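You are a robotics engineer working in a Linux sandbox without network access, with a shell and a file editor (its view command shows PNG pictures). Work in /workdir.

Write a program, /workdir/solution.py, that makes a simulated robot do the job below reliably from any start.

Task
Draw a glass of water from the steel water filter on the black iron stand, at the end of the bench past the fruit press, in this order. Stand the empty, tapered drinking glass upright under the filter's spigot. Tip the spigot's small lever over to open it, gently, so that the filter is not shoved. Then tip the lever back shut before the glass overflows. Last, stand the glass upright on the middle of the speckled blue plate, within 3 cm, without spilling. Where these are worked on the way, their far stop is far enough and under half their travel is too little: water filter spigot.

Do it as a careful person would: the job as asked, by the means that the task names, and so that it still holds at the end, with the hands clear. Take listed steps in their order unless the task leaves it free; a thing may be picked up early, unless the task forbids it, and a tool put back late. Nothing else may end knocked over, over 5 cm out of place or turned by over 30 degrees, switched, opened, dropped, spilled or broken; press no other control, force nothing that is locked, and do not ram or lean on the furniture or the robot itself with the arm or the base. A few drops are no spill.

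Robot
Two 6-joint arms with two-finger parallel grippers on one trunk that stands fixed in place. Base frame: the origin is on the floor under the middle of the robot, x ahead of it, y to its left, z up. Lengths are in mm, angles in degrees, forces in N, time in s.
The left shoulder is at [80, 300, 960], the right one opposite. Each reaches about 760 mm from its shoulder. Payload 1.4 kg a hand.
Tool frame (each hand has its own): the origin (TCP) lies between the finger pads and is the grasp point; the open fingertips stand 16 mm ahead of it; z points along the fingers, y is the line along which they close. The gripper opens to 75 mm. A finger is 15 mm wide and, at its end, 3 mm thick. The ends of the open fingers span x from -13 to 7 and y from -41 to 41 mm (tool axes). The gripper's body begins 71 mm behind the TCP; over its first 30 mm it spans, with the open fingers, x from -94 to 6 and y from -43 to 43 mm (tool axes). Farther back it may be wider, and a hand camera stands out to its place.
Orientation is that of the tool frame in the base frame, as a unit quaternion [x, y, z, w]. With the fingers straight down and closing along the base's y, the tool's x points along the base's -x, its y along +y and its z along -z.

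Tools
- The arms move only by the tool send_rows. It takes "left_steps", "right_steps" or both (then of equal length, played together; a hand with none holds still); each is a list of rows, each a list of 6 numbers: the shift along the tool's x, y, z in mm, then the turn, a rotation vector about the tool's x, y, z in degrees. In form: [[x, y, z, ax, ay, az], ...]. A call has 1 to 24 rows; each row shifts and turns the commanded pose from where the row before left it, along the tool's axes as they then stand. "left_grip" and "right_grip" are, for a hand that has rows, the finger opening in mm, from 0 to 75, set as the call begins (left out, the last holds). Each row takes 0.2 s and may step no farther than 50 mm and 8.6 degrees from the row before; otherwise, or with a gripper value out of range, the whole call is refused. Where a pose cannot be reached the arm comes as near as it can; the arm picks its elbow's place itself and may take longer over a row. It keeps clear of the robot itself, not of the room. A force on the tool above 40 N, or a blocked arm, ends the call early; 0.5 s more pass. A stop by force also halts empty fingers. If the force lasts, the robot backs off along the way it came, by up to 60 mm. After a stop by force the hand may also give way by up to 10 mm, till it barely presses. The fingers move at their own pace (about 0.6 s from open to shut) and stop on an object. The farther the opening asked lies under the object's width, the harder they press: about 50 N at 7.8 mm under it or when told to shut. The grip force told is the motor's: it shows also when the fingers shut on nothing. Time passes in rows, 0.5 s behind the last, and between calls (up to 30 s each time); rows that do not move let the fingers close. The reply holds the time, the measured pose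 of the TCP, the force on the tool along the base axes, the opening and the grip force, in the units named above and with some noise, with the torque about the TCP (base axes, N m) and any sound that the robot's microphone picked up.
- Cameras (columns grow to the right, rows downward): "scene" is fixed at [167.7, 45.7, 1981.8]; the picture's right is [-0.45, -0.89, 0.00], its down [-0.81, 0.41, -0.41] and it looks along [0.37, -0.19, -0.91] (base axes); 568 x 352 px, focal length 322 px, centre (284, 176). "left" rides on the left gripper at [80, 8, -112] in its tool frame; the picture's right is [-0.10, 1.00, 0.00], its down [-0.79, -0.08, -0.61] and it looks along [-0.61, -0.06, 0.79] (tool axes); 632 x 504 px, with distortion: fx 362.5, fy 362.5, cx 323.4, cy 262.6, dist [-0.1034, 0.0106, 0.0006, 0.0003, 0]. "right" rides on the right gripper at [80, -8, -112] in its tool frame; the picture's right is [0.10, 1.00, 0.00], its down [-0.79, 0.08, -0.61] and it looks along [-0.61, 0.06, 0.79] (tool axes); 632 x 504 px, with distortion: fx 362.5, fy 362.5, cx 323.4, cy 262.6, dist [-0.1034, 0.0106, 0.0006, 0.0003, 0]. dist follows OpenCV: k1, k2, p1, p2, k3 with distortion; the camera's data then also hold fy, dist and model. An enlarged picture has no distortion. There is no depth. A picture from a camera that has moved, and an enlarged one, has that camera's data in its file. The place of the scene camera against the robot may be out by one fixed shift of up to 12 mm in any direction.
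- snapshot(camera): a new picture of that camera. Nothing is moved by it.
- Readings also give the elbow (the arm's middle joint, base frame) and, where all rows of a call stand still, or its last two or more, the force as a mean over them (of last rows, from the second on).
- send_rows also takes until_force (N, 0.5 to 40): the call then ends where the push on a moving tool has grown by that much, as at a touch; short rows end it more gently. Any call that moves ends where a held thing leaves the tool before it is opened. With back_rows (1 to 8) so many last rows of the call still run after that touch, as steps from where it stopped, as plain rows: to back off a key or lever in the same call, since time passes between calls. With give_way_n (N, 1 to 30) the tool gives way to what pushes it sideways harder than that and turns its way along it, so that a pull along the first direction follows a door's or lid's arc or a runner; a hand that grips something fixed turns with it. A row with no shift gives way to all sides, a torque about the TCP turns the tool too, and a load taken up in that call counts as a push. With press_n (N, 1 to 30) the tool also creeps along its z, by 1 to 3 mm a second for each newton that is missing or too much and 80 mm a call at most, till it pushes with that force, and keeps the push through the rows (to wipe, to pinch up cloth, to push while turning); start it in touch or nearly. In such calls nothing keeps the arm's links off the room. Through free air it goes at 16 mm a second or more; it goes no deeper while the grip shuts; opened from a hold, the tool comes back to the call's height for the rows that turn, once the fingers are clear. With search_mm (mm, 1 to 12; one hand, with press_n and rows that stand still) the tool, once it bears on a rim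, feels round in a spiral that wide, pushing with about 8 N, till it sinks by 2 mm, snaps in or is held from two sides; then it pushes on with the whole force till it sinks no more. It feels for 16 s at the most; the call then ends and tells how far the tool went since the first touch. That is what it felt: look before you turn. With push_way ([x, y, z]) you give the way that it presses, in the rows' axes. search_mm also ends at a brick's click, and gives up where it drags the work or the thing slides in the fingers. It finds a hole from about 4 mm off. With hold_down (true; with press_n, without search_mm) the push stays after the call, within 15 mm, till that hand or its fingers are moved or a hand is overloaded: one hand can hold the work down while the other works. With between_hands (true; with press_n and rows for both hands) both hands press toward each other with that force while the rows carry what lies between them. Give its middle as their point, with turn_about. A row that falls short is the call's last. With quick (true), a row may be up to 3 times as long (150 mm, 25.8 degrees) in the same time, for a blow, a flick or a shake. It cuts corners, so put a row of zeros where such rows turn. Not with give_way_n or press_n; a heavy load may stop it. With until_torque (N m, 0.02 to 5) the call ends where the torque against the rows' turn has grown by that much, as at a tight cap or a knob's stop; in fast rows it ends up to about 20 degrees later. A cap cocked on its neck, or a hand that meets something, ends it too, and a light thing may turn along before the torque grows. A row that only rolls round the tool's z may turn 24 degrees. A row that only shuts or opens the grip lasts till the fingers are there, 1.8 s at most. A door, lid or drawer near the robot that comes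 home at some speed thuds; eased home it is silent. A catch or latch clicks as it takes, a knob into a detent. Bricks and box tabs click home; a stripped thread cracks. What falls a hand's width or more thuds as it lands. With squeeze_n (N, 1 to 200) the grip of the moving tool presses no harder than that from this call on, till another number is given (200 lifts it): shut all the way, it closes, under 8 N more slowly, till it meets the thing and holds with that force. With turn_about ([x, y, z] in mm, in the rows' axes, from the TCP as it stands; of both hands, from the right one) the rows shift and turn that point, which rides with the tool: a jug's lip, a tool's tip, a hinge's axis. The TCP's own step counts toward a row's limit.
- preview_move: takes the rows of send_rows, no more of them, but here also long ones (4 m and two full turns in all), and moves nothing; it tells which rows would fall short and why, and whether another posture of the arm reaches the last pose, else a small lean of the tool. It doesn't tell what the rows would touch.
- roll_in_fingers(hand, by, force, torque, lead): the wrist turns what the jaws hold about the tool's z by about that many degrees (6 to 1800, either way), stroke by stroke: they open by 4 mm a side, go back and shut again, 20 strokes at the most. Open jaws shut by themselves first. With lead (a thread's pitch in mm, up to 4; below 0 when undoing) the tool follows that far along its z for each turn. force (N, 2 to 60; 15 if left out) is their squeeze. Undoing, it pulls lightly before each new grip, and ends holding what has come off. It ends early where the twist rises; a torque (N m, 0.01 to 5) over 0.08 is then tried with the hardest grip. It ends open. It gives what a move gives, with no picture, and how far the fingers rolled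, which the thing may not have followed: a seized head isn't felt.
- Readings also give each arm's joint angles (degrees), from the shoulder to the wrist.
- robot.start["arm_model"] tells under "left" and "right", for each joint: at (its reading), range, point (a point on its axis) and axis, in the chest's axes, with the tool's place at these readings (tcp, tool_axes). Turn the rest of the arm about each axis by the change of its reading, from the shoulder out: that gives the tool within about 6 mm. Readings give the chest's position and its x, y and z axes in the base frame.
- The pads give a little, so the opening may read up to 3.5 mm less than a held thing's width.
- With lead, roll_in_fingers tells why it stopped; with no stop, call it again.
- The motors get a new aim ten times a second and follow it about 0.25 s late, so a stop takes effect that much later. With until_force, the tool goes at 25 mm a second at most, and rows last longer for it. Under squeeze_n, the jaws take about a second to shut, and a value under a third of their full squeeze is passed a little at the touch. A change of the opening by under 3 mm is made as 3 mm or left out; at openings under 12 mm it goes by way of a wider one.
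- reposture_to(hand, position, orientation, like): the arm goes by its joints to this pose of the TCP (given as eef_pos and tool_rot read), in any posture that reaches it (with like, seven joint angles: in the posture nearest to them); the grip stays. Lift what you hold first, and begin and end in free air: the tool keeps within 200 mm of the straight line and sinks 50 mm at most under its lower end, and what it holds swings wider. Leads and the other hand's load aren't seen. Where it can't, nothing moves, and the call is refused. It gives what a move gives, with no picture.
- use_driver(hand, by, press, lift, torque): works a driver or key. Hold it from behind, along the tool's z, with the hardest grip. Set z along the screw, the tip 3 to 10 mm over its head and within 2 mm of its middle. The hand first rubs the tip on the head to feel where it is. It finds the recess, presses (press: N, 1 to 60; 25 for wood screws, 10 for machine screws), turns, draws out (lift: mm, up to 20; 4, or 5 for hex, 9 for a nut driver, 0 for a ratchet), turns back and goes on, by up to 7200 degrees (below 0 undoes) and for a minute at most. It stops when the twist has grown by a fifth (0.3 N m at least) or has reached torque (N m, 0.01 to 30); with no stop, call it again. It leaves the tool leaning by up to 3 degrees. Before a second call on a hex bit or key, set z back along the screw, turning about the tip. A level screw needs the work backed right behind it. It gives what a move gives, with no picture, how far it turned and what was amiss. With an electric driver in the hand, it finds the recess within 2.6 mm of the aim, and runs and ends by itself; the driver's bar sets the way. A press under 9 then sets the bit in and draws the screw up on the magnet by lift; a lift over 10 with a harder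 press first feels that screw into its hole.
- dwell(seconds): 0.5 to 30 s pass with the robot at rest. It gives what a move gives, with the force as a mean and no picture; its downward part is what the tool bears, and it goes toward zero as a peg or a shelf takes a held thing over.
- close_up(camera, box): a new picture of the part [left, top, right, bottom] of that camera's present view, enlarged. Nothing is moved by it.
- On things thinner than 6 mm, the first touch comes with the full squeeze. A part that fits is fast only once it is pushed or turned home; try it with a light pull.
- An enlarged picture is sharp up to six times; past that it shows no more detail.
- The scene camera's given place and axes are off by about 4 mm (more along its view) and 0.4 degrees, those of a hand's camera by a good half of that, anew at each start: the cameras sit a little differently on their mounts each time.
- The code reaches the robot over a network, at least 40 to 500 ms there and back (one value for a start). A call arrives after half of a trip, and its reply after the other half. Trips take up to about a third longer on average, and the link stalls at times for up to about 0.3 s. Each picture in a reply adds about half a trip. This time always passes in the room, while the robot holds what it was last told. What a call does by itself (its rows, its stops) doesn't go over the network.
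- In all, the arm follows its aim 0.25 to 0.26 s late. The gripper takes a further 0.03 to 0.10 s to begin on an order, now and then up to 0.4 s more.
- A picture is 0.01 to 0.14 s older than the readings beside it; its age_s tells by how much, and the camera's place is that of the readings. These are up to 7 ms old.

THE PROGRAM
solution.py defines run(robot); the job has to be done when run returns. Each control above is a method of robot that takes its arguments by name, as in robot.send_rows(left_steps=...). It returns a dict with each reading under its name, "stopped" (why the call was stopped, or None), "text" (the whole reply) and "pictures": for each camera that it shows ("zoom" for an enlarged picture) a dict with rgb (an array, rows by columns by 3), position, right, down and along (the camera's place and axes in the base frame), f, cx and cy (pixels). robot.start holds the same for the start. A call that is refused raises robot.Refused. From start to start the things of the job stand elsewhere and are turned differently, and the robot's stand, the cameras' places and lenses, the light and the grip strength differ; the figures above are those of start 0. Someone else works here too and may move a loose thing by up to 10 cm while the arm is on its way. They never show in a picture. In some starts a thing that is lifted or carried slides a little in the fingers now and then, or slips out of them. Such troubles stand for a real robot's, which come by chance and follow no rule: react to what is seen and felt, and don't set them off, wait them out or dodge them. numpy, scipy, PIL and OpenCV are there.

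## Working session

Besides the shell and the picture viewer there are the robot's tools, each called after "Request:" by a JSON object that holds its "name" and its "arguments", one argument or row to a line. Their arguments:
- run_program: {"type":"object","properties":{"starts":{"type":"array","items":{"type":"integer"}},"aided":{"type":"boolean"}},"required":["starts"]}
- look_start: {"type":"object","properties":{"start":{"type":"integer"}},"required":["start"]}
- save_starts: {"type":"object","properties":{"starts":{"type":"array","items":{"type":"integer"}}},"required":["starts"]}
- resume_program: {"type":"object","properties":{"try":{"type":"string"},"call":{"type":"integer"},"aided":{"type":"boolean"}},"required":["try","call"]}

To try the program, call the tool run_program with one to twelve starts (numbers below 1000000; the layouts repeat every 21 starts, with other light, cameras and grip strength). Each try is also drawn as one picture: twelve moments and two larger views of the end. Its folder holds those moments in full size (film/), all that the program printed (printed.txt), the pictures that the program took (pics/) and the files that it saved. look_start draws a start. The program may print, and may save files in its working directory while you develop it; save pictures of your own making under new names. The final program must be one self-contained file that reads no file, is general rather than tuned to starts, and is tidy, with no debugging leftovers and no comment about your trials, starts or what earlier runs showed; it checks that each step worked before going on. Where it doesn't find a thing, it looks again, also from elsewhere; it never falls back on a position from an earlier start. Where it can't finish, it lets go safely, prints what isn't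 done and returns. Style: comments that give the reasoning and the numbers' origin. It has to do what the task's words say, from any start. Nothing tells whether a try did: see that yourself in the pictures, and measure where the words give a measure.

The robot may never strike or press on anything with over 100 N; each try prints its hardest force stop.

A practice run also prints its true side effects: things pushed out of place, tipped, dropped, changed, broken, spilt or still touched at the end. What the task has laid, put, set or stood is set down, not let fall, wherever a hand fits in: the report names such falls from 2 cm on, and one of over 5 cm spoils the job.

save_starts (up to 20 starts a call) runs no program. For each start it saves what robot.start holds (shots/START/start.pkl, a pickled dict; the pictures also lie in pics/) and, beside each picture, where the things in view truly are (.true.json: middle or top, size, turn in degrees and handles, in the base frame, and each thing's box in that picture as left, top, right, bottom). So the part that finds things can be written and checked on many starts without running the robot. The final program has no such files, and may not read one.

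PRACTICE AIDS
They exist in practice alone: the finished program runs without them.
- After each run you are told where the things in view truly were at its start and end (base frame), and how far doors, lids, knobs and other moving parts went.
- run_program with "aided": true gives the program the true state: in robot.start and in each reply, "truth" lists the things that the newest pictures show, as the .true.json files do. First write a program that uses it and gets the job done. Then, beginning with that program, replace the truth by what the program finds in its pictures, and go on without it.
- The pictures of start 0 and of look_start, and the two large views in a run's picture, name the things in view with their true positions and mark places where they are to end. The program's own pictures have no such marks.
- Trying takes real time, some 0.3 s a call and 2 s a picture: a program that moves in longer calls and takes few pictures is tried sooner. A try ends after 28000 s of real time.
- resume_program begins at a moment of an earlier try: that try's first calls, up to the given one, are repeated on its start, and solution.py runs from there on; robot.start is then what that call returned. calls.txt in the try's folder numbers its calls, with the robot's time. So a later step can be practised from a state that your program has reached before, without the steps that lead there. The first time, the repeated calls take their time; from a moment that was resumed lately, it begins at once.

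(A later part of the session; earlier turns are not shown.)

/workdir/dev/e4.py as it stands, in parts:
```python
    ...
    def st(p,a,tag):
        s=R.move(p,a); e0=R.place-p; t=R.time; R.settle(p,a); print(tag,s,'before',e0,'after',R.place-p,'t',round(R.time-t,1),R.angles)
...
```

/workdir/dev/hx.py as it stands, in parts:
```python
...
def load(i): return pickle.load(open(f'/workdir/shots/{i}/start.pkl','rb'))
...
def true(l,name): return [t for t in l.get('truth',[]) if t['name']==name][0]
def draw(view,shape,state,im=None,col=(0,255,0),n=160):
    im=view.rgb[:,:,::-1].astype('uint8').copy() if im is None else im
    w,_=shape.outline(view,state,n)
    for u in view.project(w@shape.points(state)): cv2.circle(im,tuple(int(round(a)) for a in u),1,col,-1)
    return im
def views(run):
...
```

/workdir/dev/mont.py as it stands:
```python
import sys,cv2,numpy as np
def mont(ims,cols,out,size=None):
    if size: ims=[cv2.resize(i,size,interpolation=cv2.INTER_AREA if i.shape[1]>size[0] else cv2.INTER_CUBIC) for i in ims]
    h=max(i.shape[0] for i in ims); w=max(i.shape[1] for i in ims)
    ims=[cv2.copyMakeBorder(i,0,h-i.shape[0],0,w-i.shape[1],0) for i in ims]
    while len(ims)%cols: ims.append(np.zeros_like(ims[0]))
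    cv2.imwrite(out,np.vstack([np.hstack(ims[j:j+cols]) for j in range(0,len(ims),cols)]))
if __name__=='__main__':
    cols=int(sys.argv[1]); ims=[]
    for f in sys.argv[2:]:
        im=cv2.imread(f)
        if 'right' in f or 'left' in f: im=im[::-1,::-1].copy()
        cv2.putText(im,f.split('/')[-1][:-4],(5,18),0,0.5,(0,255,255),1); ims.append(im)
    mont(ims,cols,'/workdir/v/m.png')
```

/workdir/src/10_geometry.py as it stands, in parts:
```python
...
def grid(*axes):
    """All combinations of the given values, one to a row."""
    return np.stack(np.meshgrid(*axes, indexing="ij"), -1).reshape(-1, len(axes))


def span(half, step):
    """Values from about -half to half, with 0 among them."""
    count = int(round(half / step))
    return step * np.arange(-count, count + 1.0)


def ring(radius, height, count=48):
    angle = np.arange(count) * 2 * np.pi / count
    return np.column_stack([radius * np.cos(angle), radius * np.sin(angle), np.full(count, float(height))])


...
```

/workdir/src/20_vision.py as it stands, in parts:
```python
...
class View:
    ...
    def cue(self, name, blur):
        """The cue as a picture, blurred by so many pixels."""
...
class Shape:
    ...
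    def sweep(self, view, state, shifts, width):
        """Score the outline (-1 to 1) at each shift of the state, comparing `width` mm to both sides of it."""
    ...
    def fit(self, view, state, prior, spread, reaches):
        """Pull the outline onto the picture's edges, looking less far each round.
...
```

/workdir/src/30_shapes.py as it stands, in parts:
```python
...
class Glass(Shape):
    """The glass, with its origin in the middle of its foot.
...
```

```bash
cd /workdir; cat src/30_shapes.py src/40_arm.py
```

```text
class Fingertips(Shape):
    """The ends of the open fingers, in tool axes, as the right hand's camera sees them."""

    solid = False
    EDGE = np.array([[-24.8, 37.6, -9.5], [-5.6, 37.5, 14.5], [5.4, 37.7, 15.9], [7.0, 39.8, 14.9], [7.0, 44.3, -10.0]])

    def parts(self, state):
        return [self.EDGE, self.EDGE * [1, -1, 1]]

    def loops(self, state, pixels):
        return [np.arange(5), np.arange(9, 4, -1)]


class Glass(Shape):
    """The glass, with its origin in the middle of its foot.

    Its outer and its inner wall each add a step of teal to what lies behind.
    """

    cue, step, solid = "teal", 0.08, False
    HEIGHT, RIM, FOOT, WALL, FLOOR = 115.0, 35.0, 28.5, 3.0, 10.0

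    def __init__(self, inner):
        self.inner = inner

    def radius(self, height):
        return self.FOOT + (self.RIM - self.FOOT) * height / self.HEIGHT

    def parts(self, state):
        outside = np.vstack([ring(self.FOOT, 0), ring(self.RIM, self.HEIGHT)])
        inside = np.vstack([ring(self.radius(self.FLOOR) - self.WALL, self.FLOOR),
                            ring(self.RIM - self.WALL, self.HEIGHT)])
        return [outside, inside] if self.inner else [outside]


class Plate(Shape):
    """The plate's rim, with the origin on the bench under its middle."""

    cue, step = "blue", 0.4
    RADIUS, HEIGHT, WELL = 112.0, 22.0, 8.0

    def parts(self, state):
        return [ring(self.RADIUS, self.HEIGHT, 96)]


class Spigot(Shape):
    """The spigot: block, nozzle and lever. The origin is the lever's pivot on top of the block.

    Its x runs toward the tank. The state's last number is the lever's lean toward the tank.
    """

    SHUT, OPEN = -25.0, 25.0
    BLOCK = rounded_box((-15, -11, -22), (35, 11, 0), 1.5)
    NOZZLE = np.vstack([ring(6, -22, 20), ring(6, -35, 20), ring(5, -36, 20)]) - [5, 0, 0]
    LEVER = rounded_box((-3.5, -6, 0), (3.5, 6, 22), 1.5)

    def parts(self, state):
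        return [self.BLOCK, self.NOZZLE, self.LEVER @ turn([0, state[6], 0]).T]


# ---------------------------------------------------------------- the arms

class Arm:
    """One arm: its readings, the pose it was last sent to, and its camera."""

    JOINTS = [0, 1, 3, 4, 5, 6]  # the third reading belongs to no joint
    # How far (degrees) friction holds each joint behind its command.
    FRICTION = np.array([0.15, 0.55, 0.55, 0.55, 0.3, 0.25])

    def __init__(self, robot, side):
        self.robot, self.side = robot, side
        start = robot.start
        model, chest = start["arm_model"][side], np.array(start["chest position"])
        self.zero = np.array(model["at"])[self.JOINTS]
        self.limits = np.array(model["range"])[self.JOINTS]
        self.pivots = np.array(model["point"])[self.JOINTS] + chest
        self.axles = np.array(model["axis"])[self.JOINTS]
        self.home = np.array(model["tcp"]) + chest, Rotation.from_matrix(np.array(model["tool_axes"]).T).as_matrix()
        self.note(start)
        self.aim = self.place, self.axes
        # The camera on its mount, in tool axes; calibrate() finds the mount's error.
        picture = start["pictures"][side]
        self.camera = dict(picture, position=self.axes.T @ (picture["position"] - self.place),
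                           **{key: self.axes.T @ picture[key] for key in ("right", "down", "along")})
        self.mount = np.zeros(3)

    def note(self, reply):
        self.reply = reply
        self.place = np.array(reply[self.side + "_eef_pos"], float)
        self.axes = Rotation.from_quat(reply[self.side + "_tool_rot"]).as_matrix()
        self.angles = np.array(reply[self.side + "_joint angles"], float)[self.JOINTS]
        self.opening = reply[self.side + "_grip_width"]
        self.force = np.array(reply[self.side + "_force"], float)
        self.time = reply["time"]

    def forward(self, angles):
        """The tool's place and axes at these joint angles, and their slopes per degree."""
        rotation, offset, pivots, axles = np.eye(3), np.zeros(3), [], []
        for pivot, axle, joint in zip(self.pivots, self.axles, turn(self.axles * (angles - self.zero)[:, None])):
            pivots.append(rotation @ pivot + offset)
            axles.append(rotation @ axle)
            offset = offset + rotation @ (pivot - joint @ pivot)
            rotation = rotation @ joint
        place = rotation @ self.home[0] + offset
        slopes = np.vstack([np.radians(np.cross(axles, place - np.array(pivots))).T, np.array(axles).T])
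        return place, rotation @ self.home[1], slopes

    def solve(self, place, axes, margin=0.0):
        """Joint angles that reach this pose `margin` degrees inside their limits, or None."""
        angles = self.angles
        for _ in range(40):
            now, now_axes, slopes = self.forward(angles)
            error = np.r_[place - now, turn_vector(axes @ now_axes.T)]
            if np.abs(error).max() < 0.02:
                return angles
            change = np.linalg.solve(slopes.T @ slopes + 1e-3 * np.eye(6), slopes.T @ error)
            angles = np.clip(angles + change * min(1, 20 / np.abs(change).max()),
                             self.limits[:, 0] + margin, self.limits[:, 1] - margin)
        return None

    def send(self, poses, grip=None, **options):
        """Send the tool through these poses, one row each. Tells why it stopped early, if it did."""
        rows, (place, axes) = [], self.aim
        for next_place, next_axes in poses:
            rows.append(np.r_[axes.T @ (next_place - place), turn_vector(axes.T @ next_axes)].tolist())
            place, axes = next_place, next_axes
        if grip is not None:
            options[self.side + "_grip"] = float(grip)
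        self.note(self.robot.send_rows(**{self.side + "_steps": rows}, **options))
        stopped = self.reply["stopped"]
        if "out of reach" in self.reply["text"]:
            stopped, (place, axes) = "the pose is out of reach", (self.place, self.axes)
        elif stopped:
            # The command is then left on the path, as far along as the tool got.
            path = [self.aim] + list(poses)
            fine = [(a[0] + (b[0] - a[0]) * t, b[1]) for a, b in zip(path, path[1:]) for t in np.linspace(0, 1, 21)]
            place, axes = min(fine, key=lambda pose: np.linalg.norm(pose[0] - self.place))
        self.aim = place, axes
        return stopped

    def move(self, place, axes=None, stride=40.0, **options):
        """Go straight to a pose, easing in and out, at most `stride` mm a row."""
        start, start_axes = self.aim
        swing = np.zeros(3) if axes is None else turn_vector(axes @ start_axes.T)
        # A half cosine peaks at 1.57 times its mean pace; a row may turn by 8.6 degrees.
        count = int(np.ceil(1.6 * max(np.linalg.norm(place - start) / stride, np.linalg.norm(swing) / 8, 0.1)))
        legs = int(np.ceil(count / 24))
        ease = (1 - np.cos(np.linspace(0, np.pi, int(np.ceil(count / legs)) + 1)[1:])) / 2
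        for leg in range(legs):
            poses = [(start + (place - start) * t, turn(swing * t) @ start_axes) for t in (leg + ease) / legs]
            stopped = self.send(poses, **options)
            if stopped:
                return stopped
        return None

    def swing(self, place, axes):
        """Go through free air by turning the joints evenly, which keeps them inside their limits."""
        start, goal = self.solve(*self.aim), self.solve(place, axes)
        if start is None or goal is None:
            return "the pose is out of reach"
        rates = [self.forward(start + (goal - start) * t)[2] @ (goal - start) for t in np.linspace(0, 1, 7)]
        count = int(1.6 * max(max(np.linalg.norm(rate[:3]) / 45, np.linalg.norm(rate[3:]) / 8) for rate in rates)) + 1
        ease = (1 - np.cos(np.linspace(0, np.pi, count + 1)[1:])) / 2
        poses = [self.forward(start + (goal - start) * t)[:2] for t in ease]
        for first in range(0, count, 24):
            stopped = self.send(poses[first:first + 24])
            if stopped:
                return stopped
        return None

    def settle(self, place, axes, tolerance=1.5, rounds=6):
        """Bring the reading to within `tolerance` mm of a pose that the tool is already near.

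        Each joint sticks until its command leads it by its friction, so that
        lead is added joint by joint, in the direction it has to go.
        """
        for _ in range(rounds):
            if np.linalg.norm(place - self.place) < tolerance:
                break
            now, goal, aim = (self.solve(*pose) for pose in ((self.place, self.axes), (place, axes), self.aim))
            if now is None or goal is None or aim is None:
                break
            wanted, lead = goal - now, aim - now
            way = np.sign(wanted)
            lead = way * np.clip(way * lead, self.FRICTION, 2.5 * self.FRICTION)
            # A joint that is off by less than half a millimetre's worth is left alone.
            matters = np.abs(wanted) * np.linalg.norm(self.forward(now)[2][:3], axis=0) > 0.5
            pose = self.forward(np.where(matters, goal + lead, aim))[:2]
            stopped = self.send([pose, pose])
            if stopped:
                return stopped
        return None

    def rise(self, height):
        """Go straight up from the rest pose. Tipping the hand outward meanwhile spares the wrist's limit."""
        outward = heading(self.place - self.pivots[0])
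        return self.move(np.r_[self.place[:2], height], turn(-35 * level(outward + 90)) @ self.axes)

    def grip(self, opening, rows=3, **options):
        return self.send([self.aim] * rows, grip=opening, **options)

    def calibrate(self, picture):
        """Find the camera's mount error from where a picture shows the open fingertips."""
        view, tips = View(dict(self.camera, rgb=picture["rgb"])), Fingertips()
        shifts = grid(span(6, 1.2), span(6, 1.2), span(15, 2.5)) @ view.axes
        state = np.r_[shifts[np.argmax(tips.sweep(view, np.zeros(6), shifts, 1.0))], 0, 0, 0]
        state, share = tips.fit(view, state, np.zeros(6), [4, 4, 4, 0, 0, 0.2], (2, 1, 0.6))
        if share > 0.65:
            self.mount = -state[:3]
        return share > 0.65

    def view(self, picture=None):
        """A picture of this hand's camera as a View, with the hand itself left out."""
        if picture is None:
            picture = dict(self.camera, position=self.place + self.axes @ self.camera["position"],
                           **{key: self.axes @ self.camera[key] for key in ("right", "down", "along")})
        view = View(picture, self.axes @ self.mount)
        inner = self.opening / 2 - 1.5
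        finger = np.array([[9, inner, 18], [-8, inner, 17], [-94, inner, -71], [8, inner, -71],
                           [9, inner + 7, 18], [10, inner + 26, -40], [10, inner + 30, -71]])
        body = grid((-94, 10), (-60, 60), (-58, -85))
        for part in (finger, finger * [1, -1, 1], body):
            view.hide(self.place + part @ self.axes.T)
        return view

    def look(self, point=None, size=None):
        """A new View: the whole picture, or enlarged so that `size` mm around `point` fill its height."""
        if point is None:
            reply = self.robot.snapshot(camera=self.side)
        else:
            reply = self.robot.close_up(camera=self.side, box=frame(self.view(), point, size))
        return self.view(reply["pictures"][self.side if point is None else "zoom"])


def frame(view, point, size):
    """The box, inside the picture, that shows `size` mm around a point; enlarging past six times adds nothing."""
    half = view.size * np.clip(size * view.scale(point) / view.size[1], 1 / 6, 0.98) / 2
    middle = np.clip(view.project(point), half, view.size - half)
    return [int(v) for v in np.r_[middle - half, middle + half]]
```

```bash
cd /workdir/dev; cat hx.py logger.py e4.py show.py calls.py
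```

```text
import glob,pickle,json,sys
exec(''.join(open(f).read() for f in sorted(glob.glob('/workdir/src/[1-5]*.py'))))
from mont import mont
np.set_printoptions(precision=1,suppress=True,linewidth=200)
def load(i): return pickle.load(open(f'/workdir/shots/{i}/start.pkl','rb'))
def truth(i): return {t['name']:t for t in json.load(open(f'/workdir/shots/{i}/pics/000_scene.true.json'))['things']}
class Fake:
    def __init__(s,start): s.start=start
def true(l,name): return [t for t in l.get('truth',[]) if t['name']==name][0]
def draw(view,shape,state,im=None,col=(0,255,0),n=160):
    im=view.rgb[:,:,::-1].astype('uint8').copy() if im is None else im
    w,_=shape.outline(view,state,n)
    for u in view.project(w@shape.points(state)): cv2.circle(im,tuple(int(round(a)) for a in u),1,col,-1)
    return im
def views(run):
    log=pickle.load(open(f'/workdir/runs/{run}/log.pkl','rb')); r=Fake(log[0][1])
    A={s:Arm(r,s) for s in ('right','left')}; A['right'].calibrate(r.start['pictures']['right']); out=[]
    for t,l in log[1:]:
        if 'right_eef_pos' in l: [a.note(l) for a in A.values()]
        for c,p in l.get('pictures',{}).items():
            cam=l['args'].get('camera',c)
            v=View(p) if cam=='scene' else A[cam].view(p)
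            v.cam=cam; v.tag=t; v.truth=l.get('truth'); v.time=A['right'].time; v.hand=(A['right'].place,A['right'].axes,A['right'].opening); out.append(v)
    return log,out

import pickle, traceback, time as _time
np.set_printoptions(precision=1,suppress=True,linewidth=200)
class Logged:
    def __init__(s,r): s._r=r; s.start=r.start; s.Refused=r.Refused; s.log=[('start',r.start)]; s.tag=''
    def __getattr__(s,n):
        f=getattr(s._r,n)
        def g(**k):
            o=f(**k); s.log.append((s.tag or n,dict(o,call=n,args=k))); return o
        return g
def true(l,name):
    return [t for t in l.get('truth',[]) if t['name']==name][0]
_run=run
def run(robot):
    r=Logged(robot)
    try: _run(r)
    finally: pickle.dump(r.log,open('log.pkl','wb'))
def run(robot):
    R=Arm(robot,'right'); L=Arm(robot,'left')
    print(R.calibrate(robot.start['pictures']['right']),R.mount)
    G=np.array(true(robot.start,'drinking glass')['centre']); G[2]=910
    P=np.array(true(robot.start,'dinner plate')['centre']); P[2]=910
    S=np.array(true(robot.start,'spot under the filter spigot')['top'])+[10,0,196]
    def st(p,a,tag):
        s=R.move(p,a); e0=R.place-p; t=R.time; R.settle(p,a); print(tag,s,'before',e0,'after',R.place-p,'t',round(R.time-t,1),R.angles)
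    print(R.rise(1090))
    print(L.rise(1090))
    L.swing(np.array([S[0]-300,20,1130.]),attitude(-58,35))
    yaw=heading(G-[60,-300,0]); a=attitude(yaw,27)
    d=min(120,np.linalg.norm((G-[60,-300,0])[:2])-235)
    R.swing(G-level(yaw)*d+UP*190,a)
    st(G-level(yaw)*d+UP*90,a,'far')
    robot.tag='gfar'; R.look(); robot.tag='gfarz'; R.look(G+UP*57,190); robot.tag=''
    st(G-level(yaw)*55+UP*62,a,'near')
    robot.tag='gnearz'; R.look(G+UP*57,160); robot.tag=''
    R.move(G-level(yaw)*d+UP*190,a)
    a=attitude(-10,15)
    st(S-level(-10)*130+UP*30,a,'sfar')
    robot.tag='sfar'; R.look(); robot.tag='sfarz'; R.look(S-UP*7,110); robot.tag=''
    a=attitude(0,15)
    st(S-level(0)*50+UP*20,a,'snear')
    robot.tag='snearz'; R.look(S-UP*7,90); robot.tag='lz'; L.note(R.reply); L.look(S-UP*7,100); robot.tag='l'; L.look(); robot.tag=''
    R.move(S-level(-10)*160+UP*30,a)
    sc=View(robot.start['pictures']['scene'])
    robot.tag='scz'; robot.close_up(camera='scene',box=frame(sc,S,200))
import sys,pickle,cv2,numpy as np
sys.path.insert(0,'/workdir/dev')
from mont import mont
log=pickle.load(open(sys.argv[1]+'/log.pkl','rb')); ims=[]
sel=sys.argv[3:]
for tag,l in log:
    for c,p in l.get('pictures',{}).items():
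        if sel and tag not in sel: continue
        im=p['rgb'][:,:,::-1]
        if im.shape[0]>400: im=im[::-1,::-1]
        im=im.copy(); cv2.putText(im,f"{tag} {l.get('time','')}",(5,18),0,0.6,(0,255,255),1); ims.append(im)
mont(ims,int(sys.argv[2]),'/workdir/v/m.png')
import pickle,sys
log=pickle.load(open(sys.argv[1]+'/log.pkl','rb'))
a,b=int(sys.argv[2]),int(sys.argv[3])
for i,(t,l) in list(enumerate(log))[a:b]:
    if 'right_eef_pos' in l: print(i,t,l['time'],l['right_eef_pos'],l['right_joint angles'],'F',l['right_force'],'w',l['right_grip_width'],l['right_grip_force'],[x[:200] for x in l['text'].split('\n') if not x.startswith(('left_','right_','time','chest','right joints','left joints'))])
    else: print(i,t,l['text'][:60])
```

```bash
cd /workdir; python dev/show.py runs/009_start3 3; python - <<'E'
import pickle
log=pickle.load(open('/workdir/runs/009_start3/log.pkl','rb'))
for t in log[0][1]['truth']: print(t)
E
```

```text
{'name': 'drinking glass', 'centre': [449.0, -472.0, 968.0], 'size': [72.0, 68.0, 115.0], 'yaw': -60.0, 'tilt': 0, 'foot_top_z': [910.0, 1025.0]}
{'name': 'spot under the filter spigot', 'top': [685.0, -500.0, 910.0], 'size': [30.0, 30.0], 'yaw': -90.0}
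{'name': 'dinner plate', 'centre': [513.0, -56.0, 921.0], 'size': [224.0, 224.0, 22.0], 'yaw': -169.0, 'tilt': 0, 'foot_top_z': [910.0, 932.0]}
{'name': 'mug', 'centre': [471.0, 337.0, 954.0], 'size': [119.0, 80.0, 88.0], 'yaw': 180.0, 'tilt': 0, 'foot_top_z': [910.0, 998.0], 'handles': [[419.0, 337.0, 960.0]]}
{'name': 'coffee bean jar', 'centre': [500.0, 147.0, 960.0], 'size': [80.0, 77.0, 100.0], 'yaw': 90.0, 'tilt': 0, 'foot_top_z': [910.0, 1010.0]}
{'name': 'dent corn jar', 'centre': [500.0, 477.0, 960.0], 'size': [80.0, 77.0, 100.0], 'yaw': 90.0, 'tilt': 0, 'foot_top_z': [910.0, 1010.0]}
{'name': 'mug', 'centre': [610.0, 266.0, 954.0], 'size': [119.0, 80.0, 88.0], 'yaw': 90.0, 'tilt': 0, 'foot_top_z': [910.0, 998.0], 'handles': [[610.0, 318.0, 960.0]]}
{'name': 'baseboard heater thermostat dial', 'centre': [30.0, -647.0, 1215.0], 'handles': [[30.0, -639.0, 1215.0]], 'moves': 'turns', 'axis': [0.0, -1.0, 0.0], 'pivot': [30.0, -657.0, 1215.0], 'now': 0.0, 'shut_open': [0.0, 240.0]}
{'name': 'hanging scale pan', 'centre': [-200.0, -443.0, 1014.0], 'moves': 'slides', 'axis': [0.0, 0.0, -1.0], 'now': 0.0, 'shut_open': [0.0, 50.0]}
{'name': 'fourth bench cabinet top drawer', 'centre': [644.0, 460.0, 755.0], 'handles': [[387.0, 460.0, 777.0]], 'moves': 'slides', 'axis': [-1.0, 0.0, 0.0], 'now': 0.0, 'shut_open': [0.0, 410.0]}
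```

View /workdir/v/m.png

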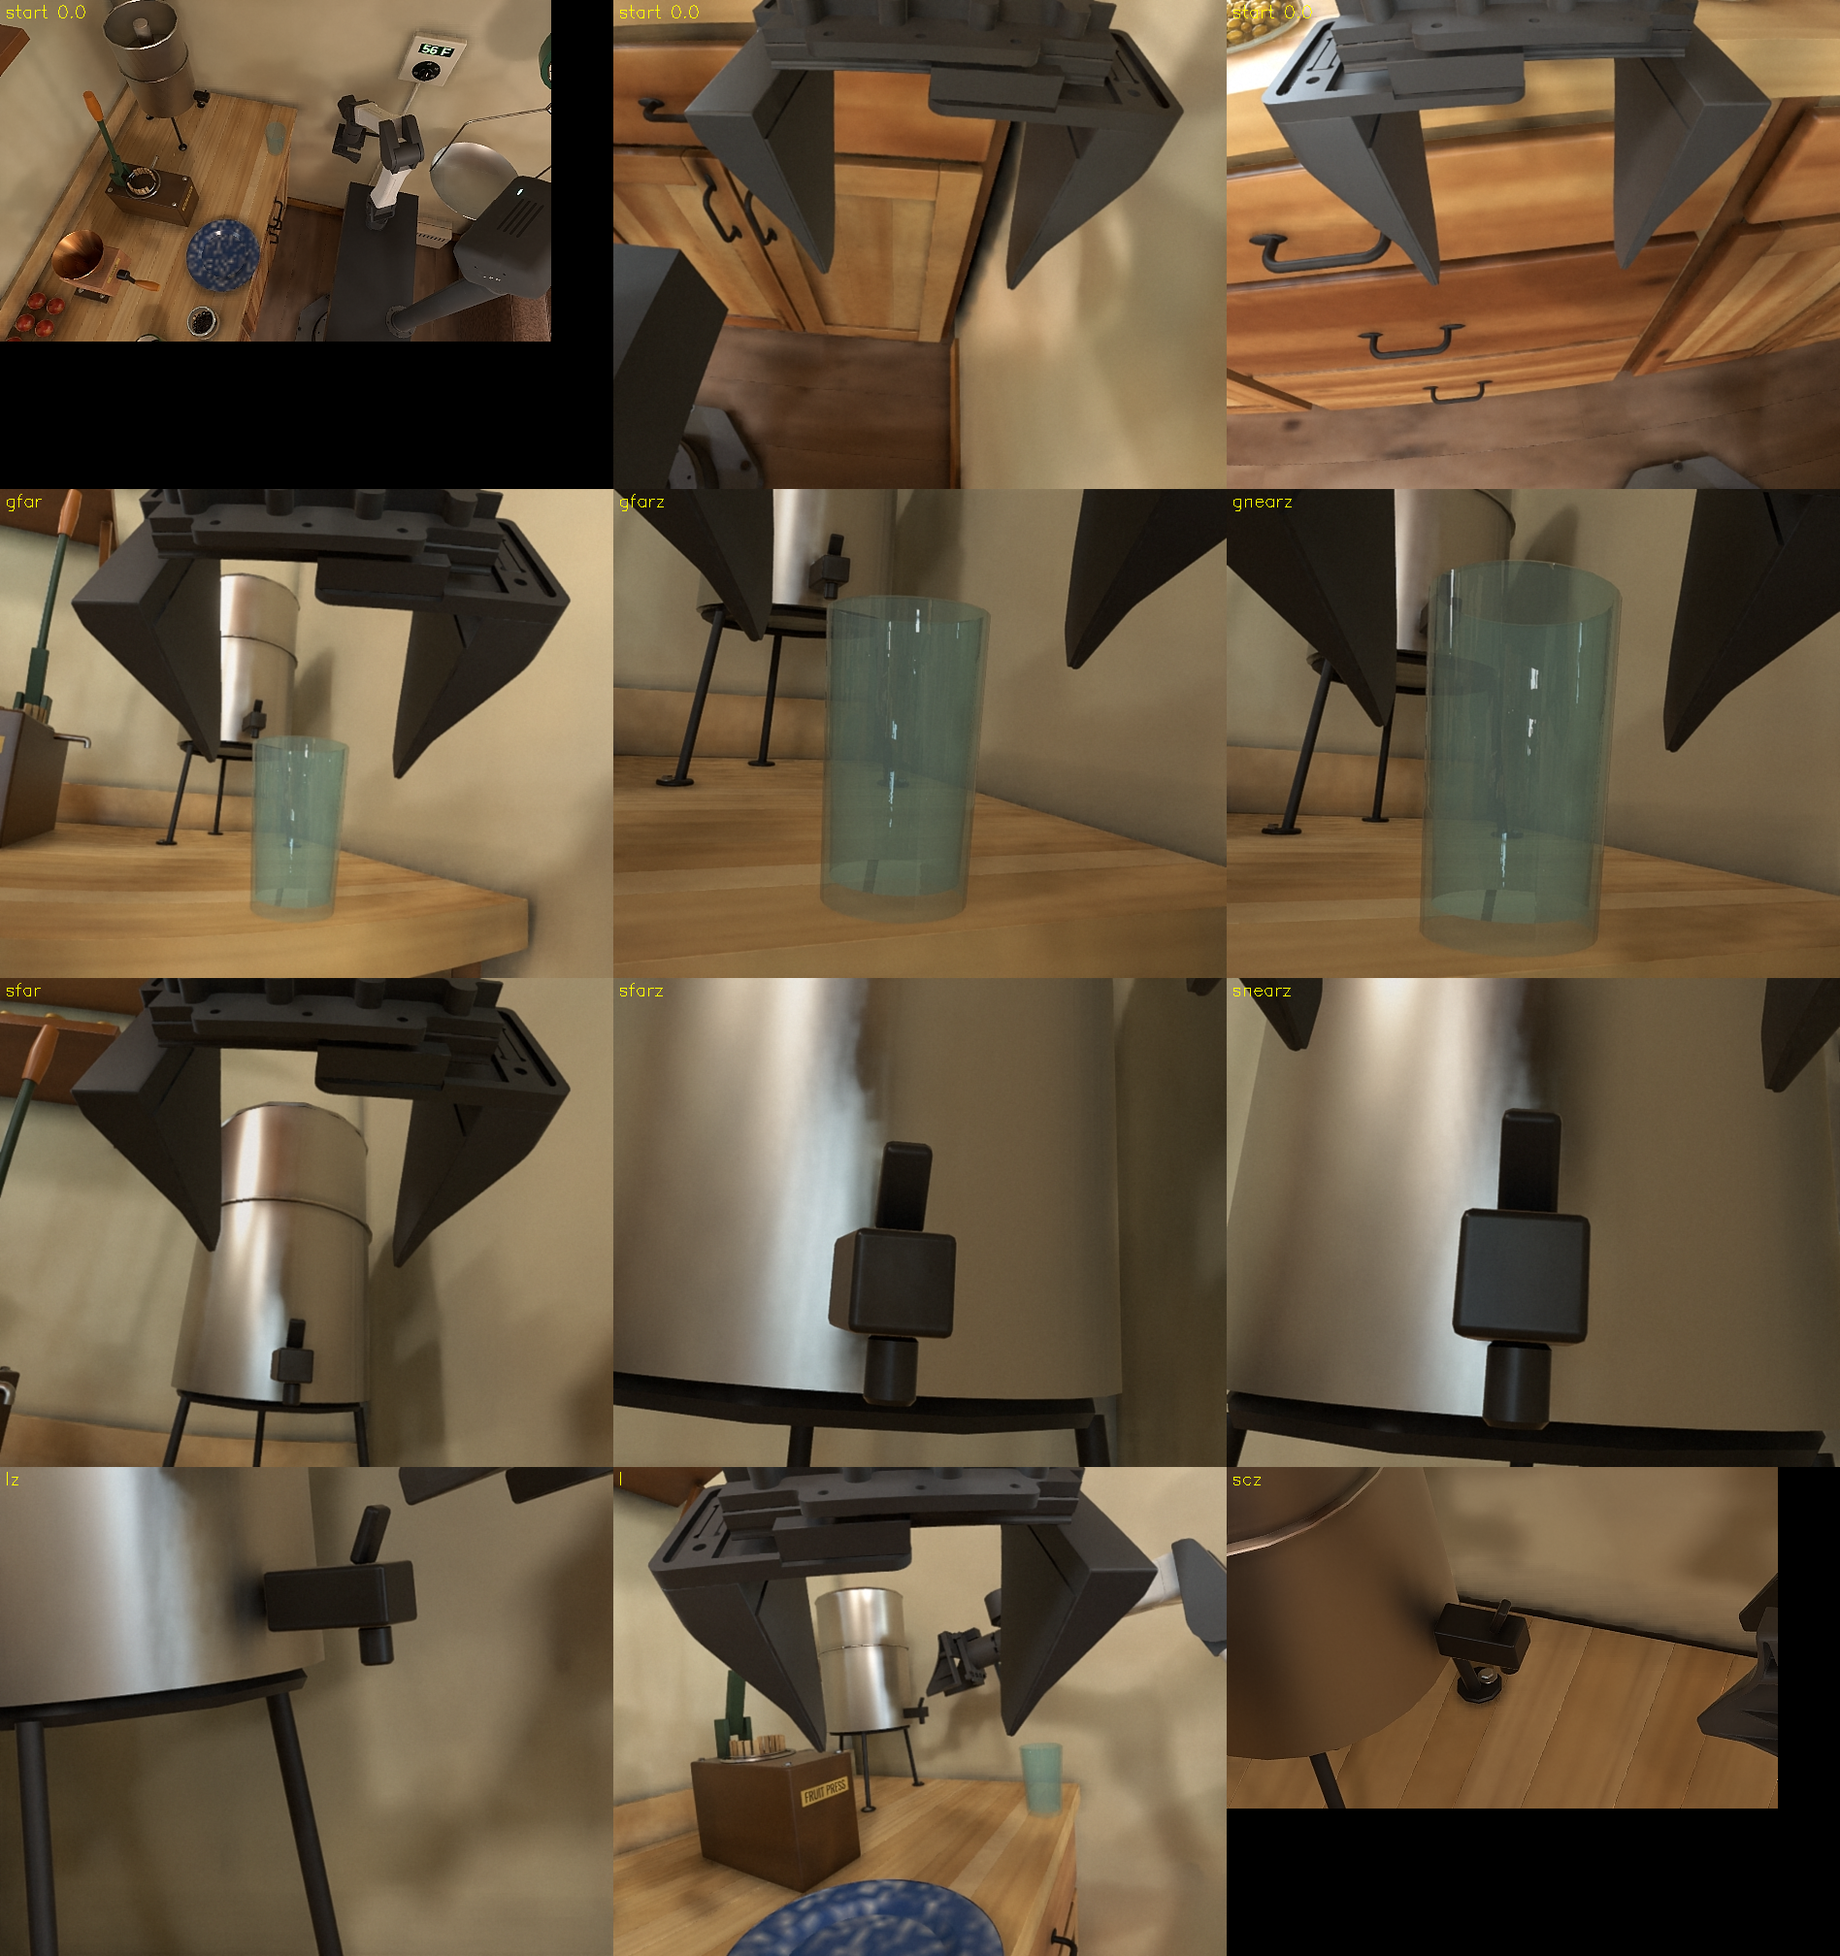

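```bash
cd /workdir/dev; cat > t5.py <<'E'
from hx import *
class G2(Glass):
    def parts(s,st):
        rim,foot,wall,floor=st[6:10]
        rad=foot+(rim-foot)*floor/115
        return [np.vstack([ring(foot,0),ring(rim,115)]),np.vstack([ring(rad-wall,floor),ring(rim-wall,115)])]
ims=[]
for run in ['009_start3','009_start17','009_start30','009_start34']:
    log,vs=views(run)
    G=np.array(true(log[0][1],'drinking glass')['centre']); G[2]=910
    for v in vs:
        if v.tag in('gfarz','gnearz'):
            g=Glass(True); st=np.r_[G,0,0,0]
            sh=grid(span(24,2),span(24,2),span(30,6))@v.axes
            sc=g.sweep(v,st,sh,1.5); st[:3]+=sh[sc.argmax()]
            s1,q=g.fit(v,st,np.r_[G,0,0,0],[30,30,30,4,4,0],(4,3,2,1.2,0.8))
            g2=G2(True); p=np.r_[s1,35,28.5,3,10]
            s2,q2=g2.fit(v,p,p,[30,30,30,4,4,0,3,3,2,3],(2,1.5,1,0.7,0.5))
            print(run,v.tag,round(sc.max(),2),s1[:3]-G,s1[3:5],round(q,2),'|',s2[:3]-G,s2[3:5],np.round(s2[6:],2),round(q2,2))
            ims.append(draw(v,g2,s2)[::-1,::-1])
mont(ims,4,'/workdir/v/m.png')
E
python t5.py
```

```text
009_start3 gfarz 0.78 [  0.7   3.4 -11.5] [-1.2  1.2] 0.48 | [ -0.4   3.5 -12. ] [-1.6  2.9] [35.  28.   3.   9.8] 0.74
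009_start3 gnearz 0.78 [ -2.6   5.2 -11.3] [0.  4.5] 0.61 | [ -2.9   5.4 -11.5] [-0.2  3.9] [34.5 28.4  2.6 10.6] 0.57
009_start17 gfarz 0.73 [ 0.9 -3.2 -8.2] [-1.7  0.9] 0.57 | [ 0.7 -3.4 -8.4] [-2.1  2. ] [35.6 28.7  3.8  7.9] 0.74
009_start17 gnearz 0.72 [ 2.8 -0.  -7.8] [-1.2 -1.7] 0.62 | [ 0.8 -0.8 -8. ] [-2.1  0.1] [35.8 28.8  3.8  9.9] 0.57
009_start30 gfarz 0.82 [ 1.2 -3.3 -8.7] [-1.7  2.4] 0.62 | [ 2.4 -2.9 -8. ] [-0.8  0.1] [34.4 28.7  2.8  8.1] 0.72
009_start30 gnearz 0.76 [ 0.3 -4.  -8. ] [-1.6  1. ] 0.45 | [ 1.5 -3.1 -7.4] [-0.6 -0.8] [33.5 27.9  1.9 10.1] 0.48
009_start34 gfarz 0.83 [2.4 3.2 3.7] [ 1.1 -3.5] 0.72 | [1.2 3.6 2.5] [ 1.5 -0.3] [35.7 28.1  3.1  8.1] 0.79
009_start34 gnearz 0.8 [-0.2  1.   2.9] [ 0.9 -2. ] 0.73 | [-3.8  1.3  3.3] [ 1.  -1.3] [34.6 28.1  3.3 10. ] 0.73
```

View /workdir/v/m.png

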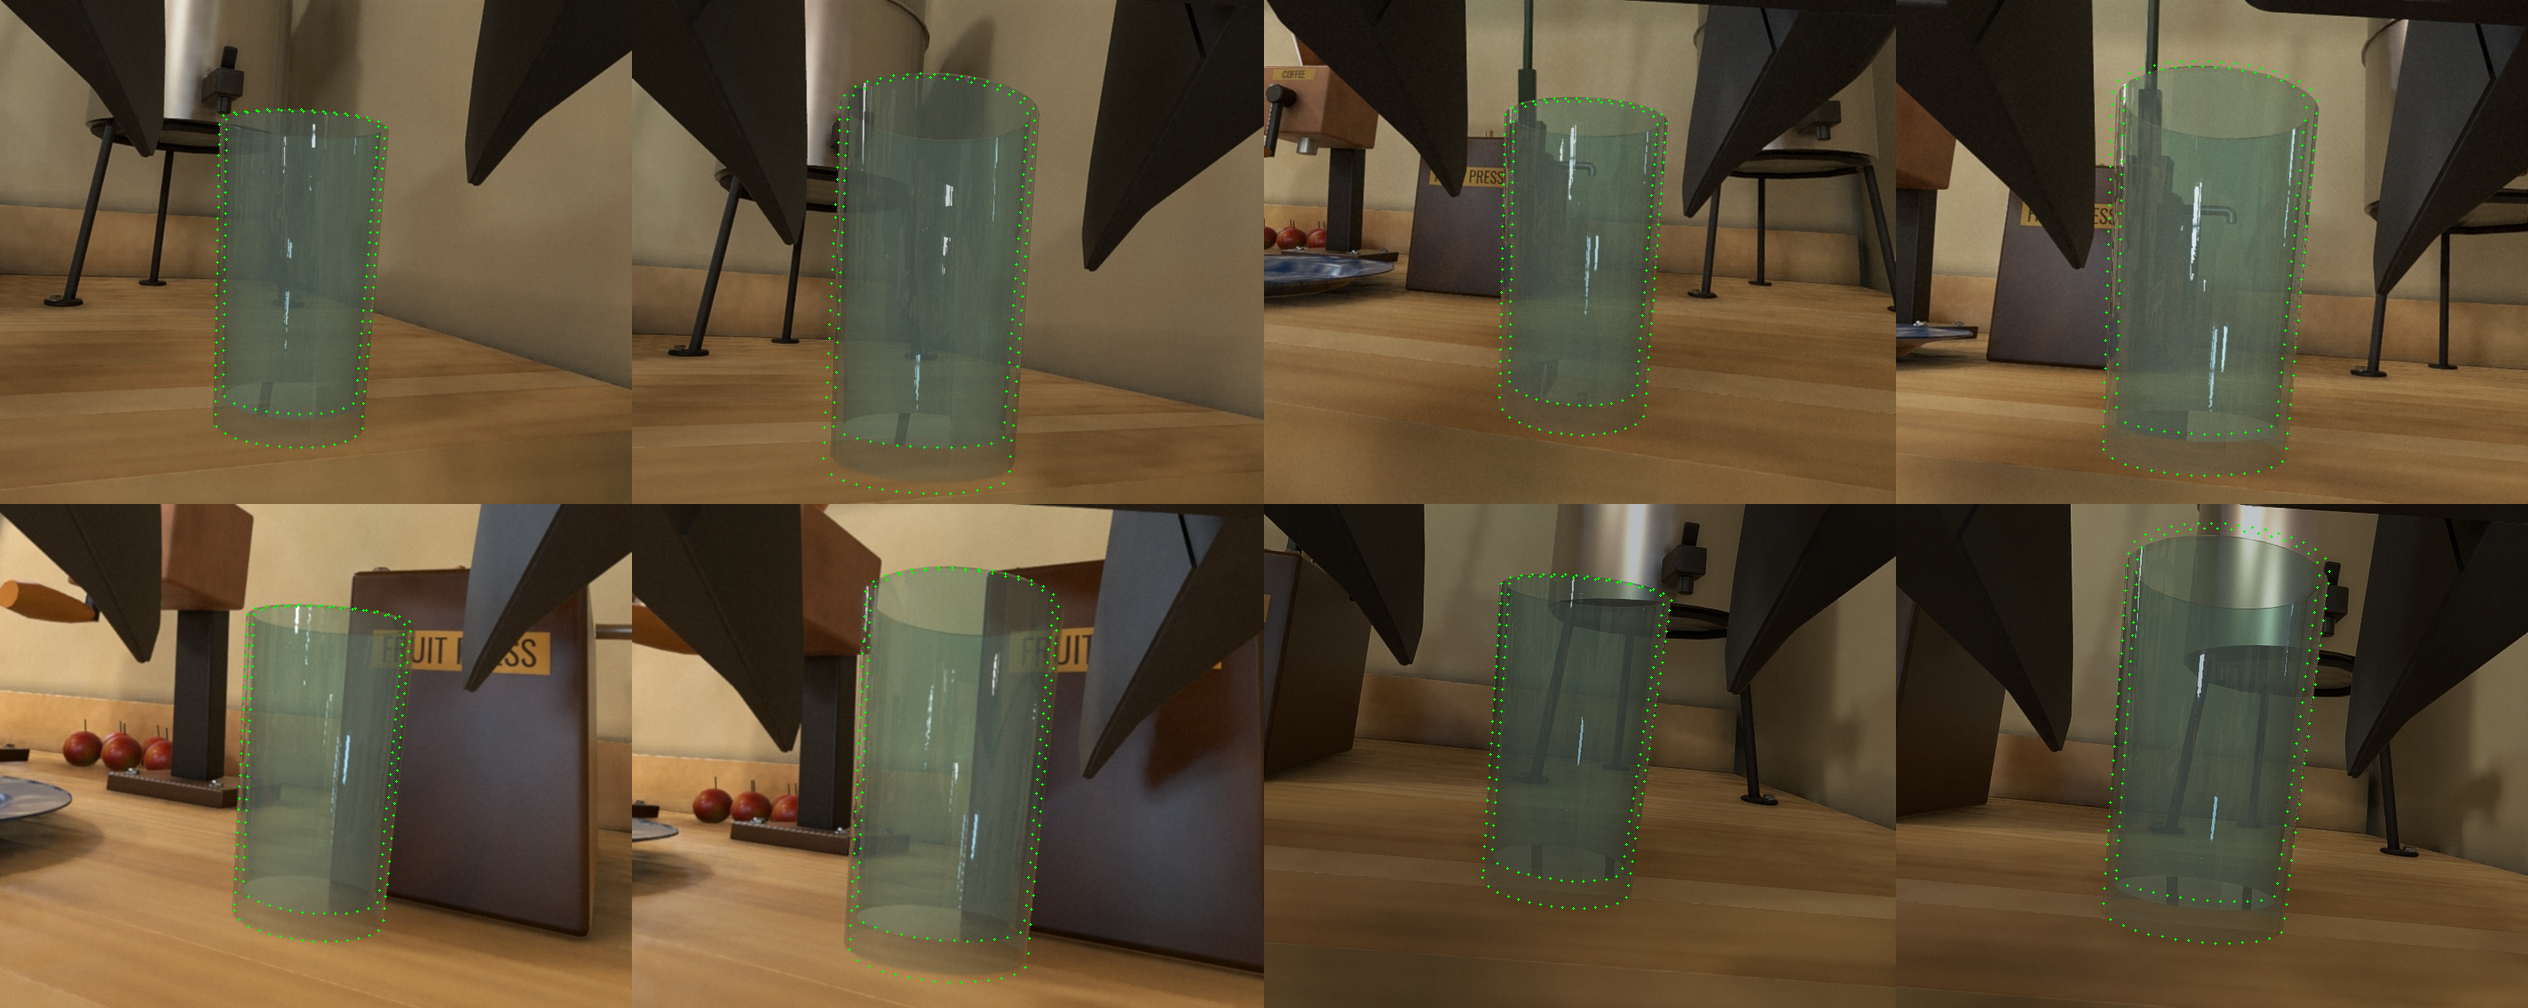

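```bash
cd /workdir/dev; cat > t6.py <<'E'
from hx import *
ims=[]
for run in ['009_start3','009_start17','009_start30','009_start34']:
    log,vs=views(run)
    for v in vs:
        if v.tag in('gnearz',):
            c=v.cue('teal',1.0); print(np.percentile(c,[2,50,98]).round(2).tolist())
            im=np.clip((c+0.55)/0.8*255,0,255).astype('uint8')
            ims.append(cv2.resize(cv2.applyColorMap(im,cv2.COLORMAP_TURBO)[::-1,::-1][:,150:490],None,fx=1.5,fy=1.5))
mont(ims,4,'/workdir/v/m.png')
E
python t6.py
```

```text
[-0.29, -0.14, 0.12]
[-0.31, -0.13, 0.15]
[-0.49, -0.17, 0.11]
[-0.32, -0.16, 0.14]
```

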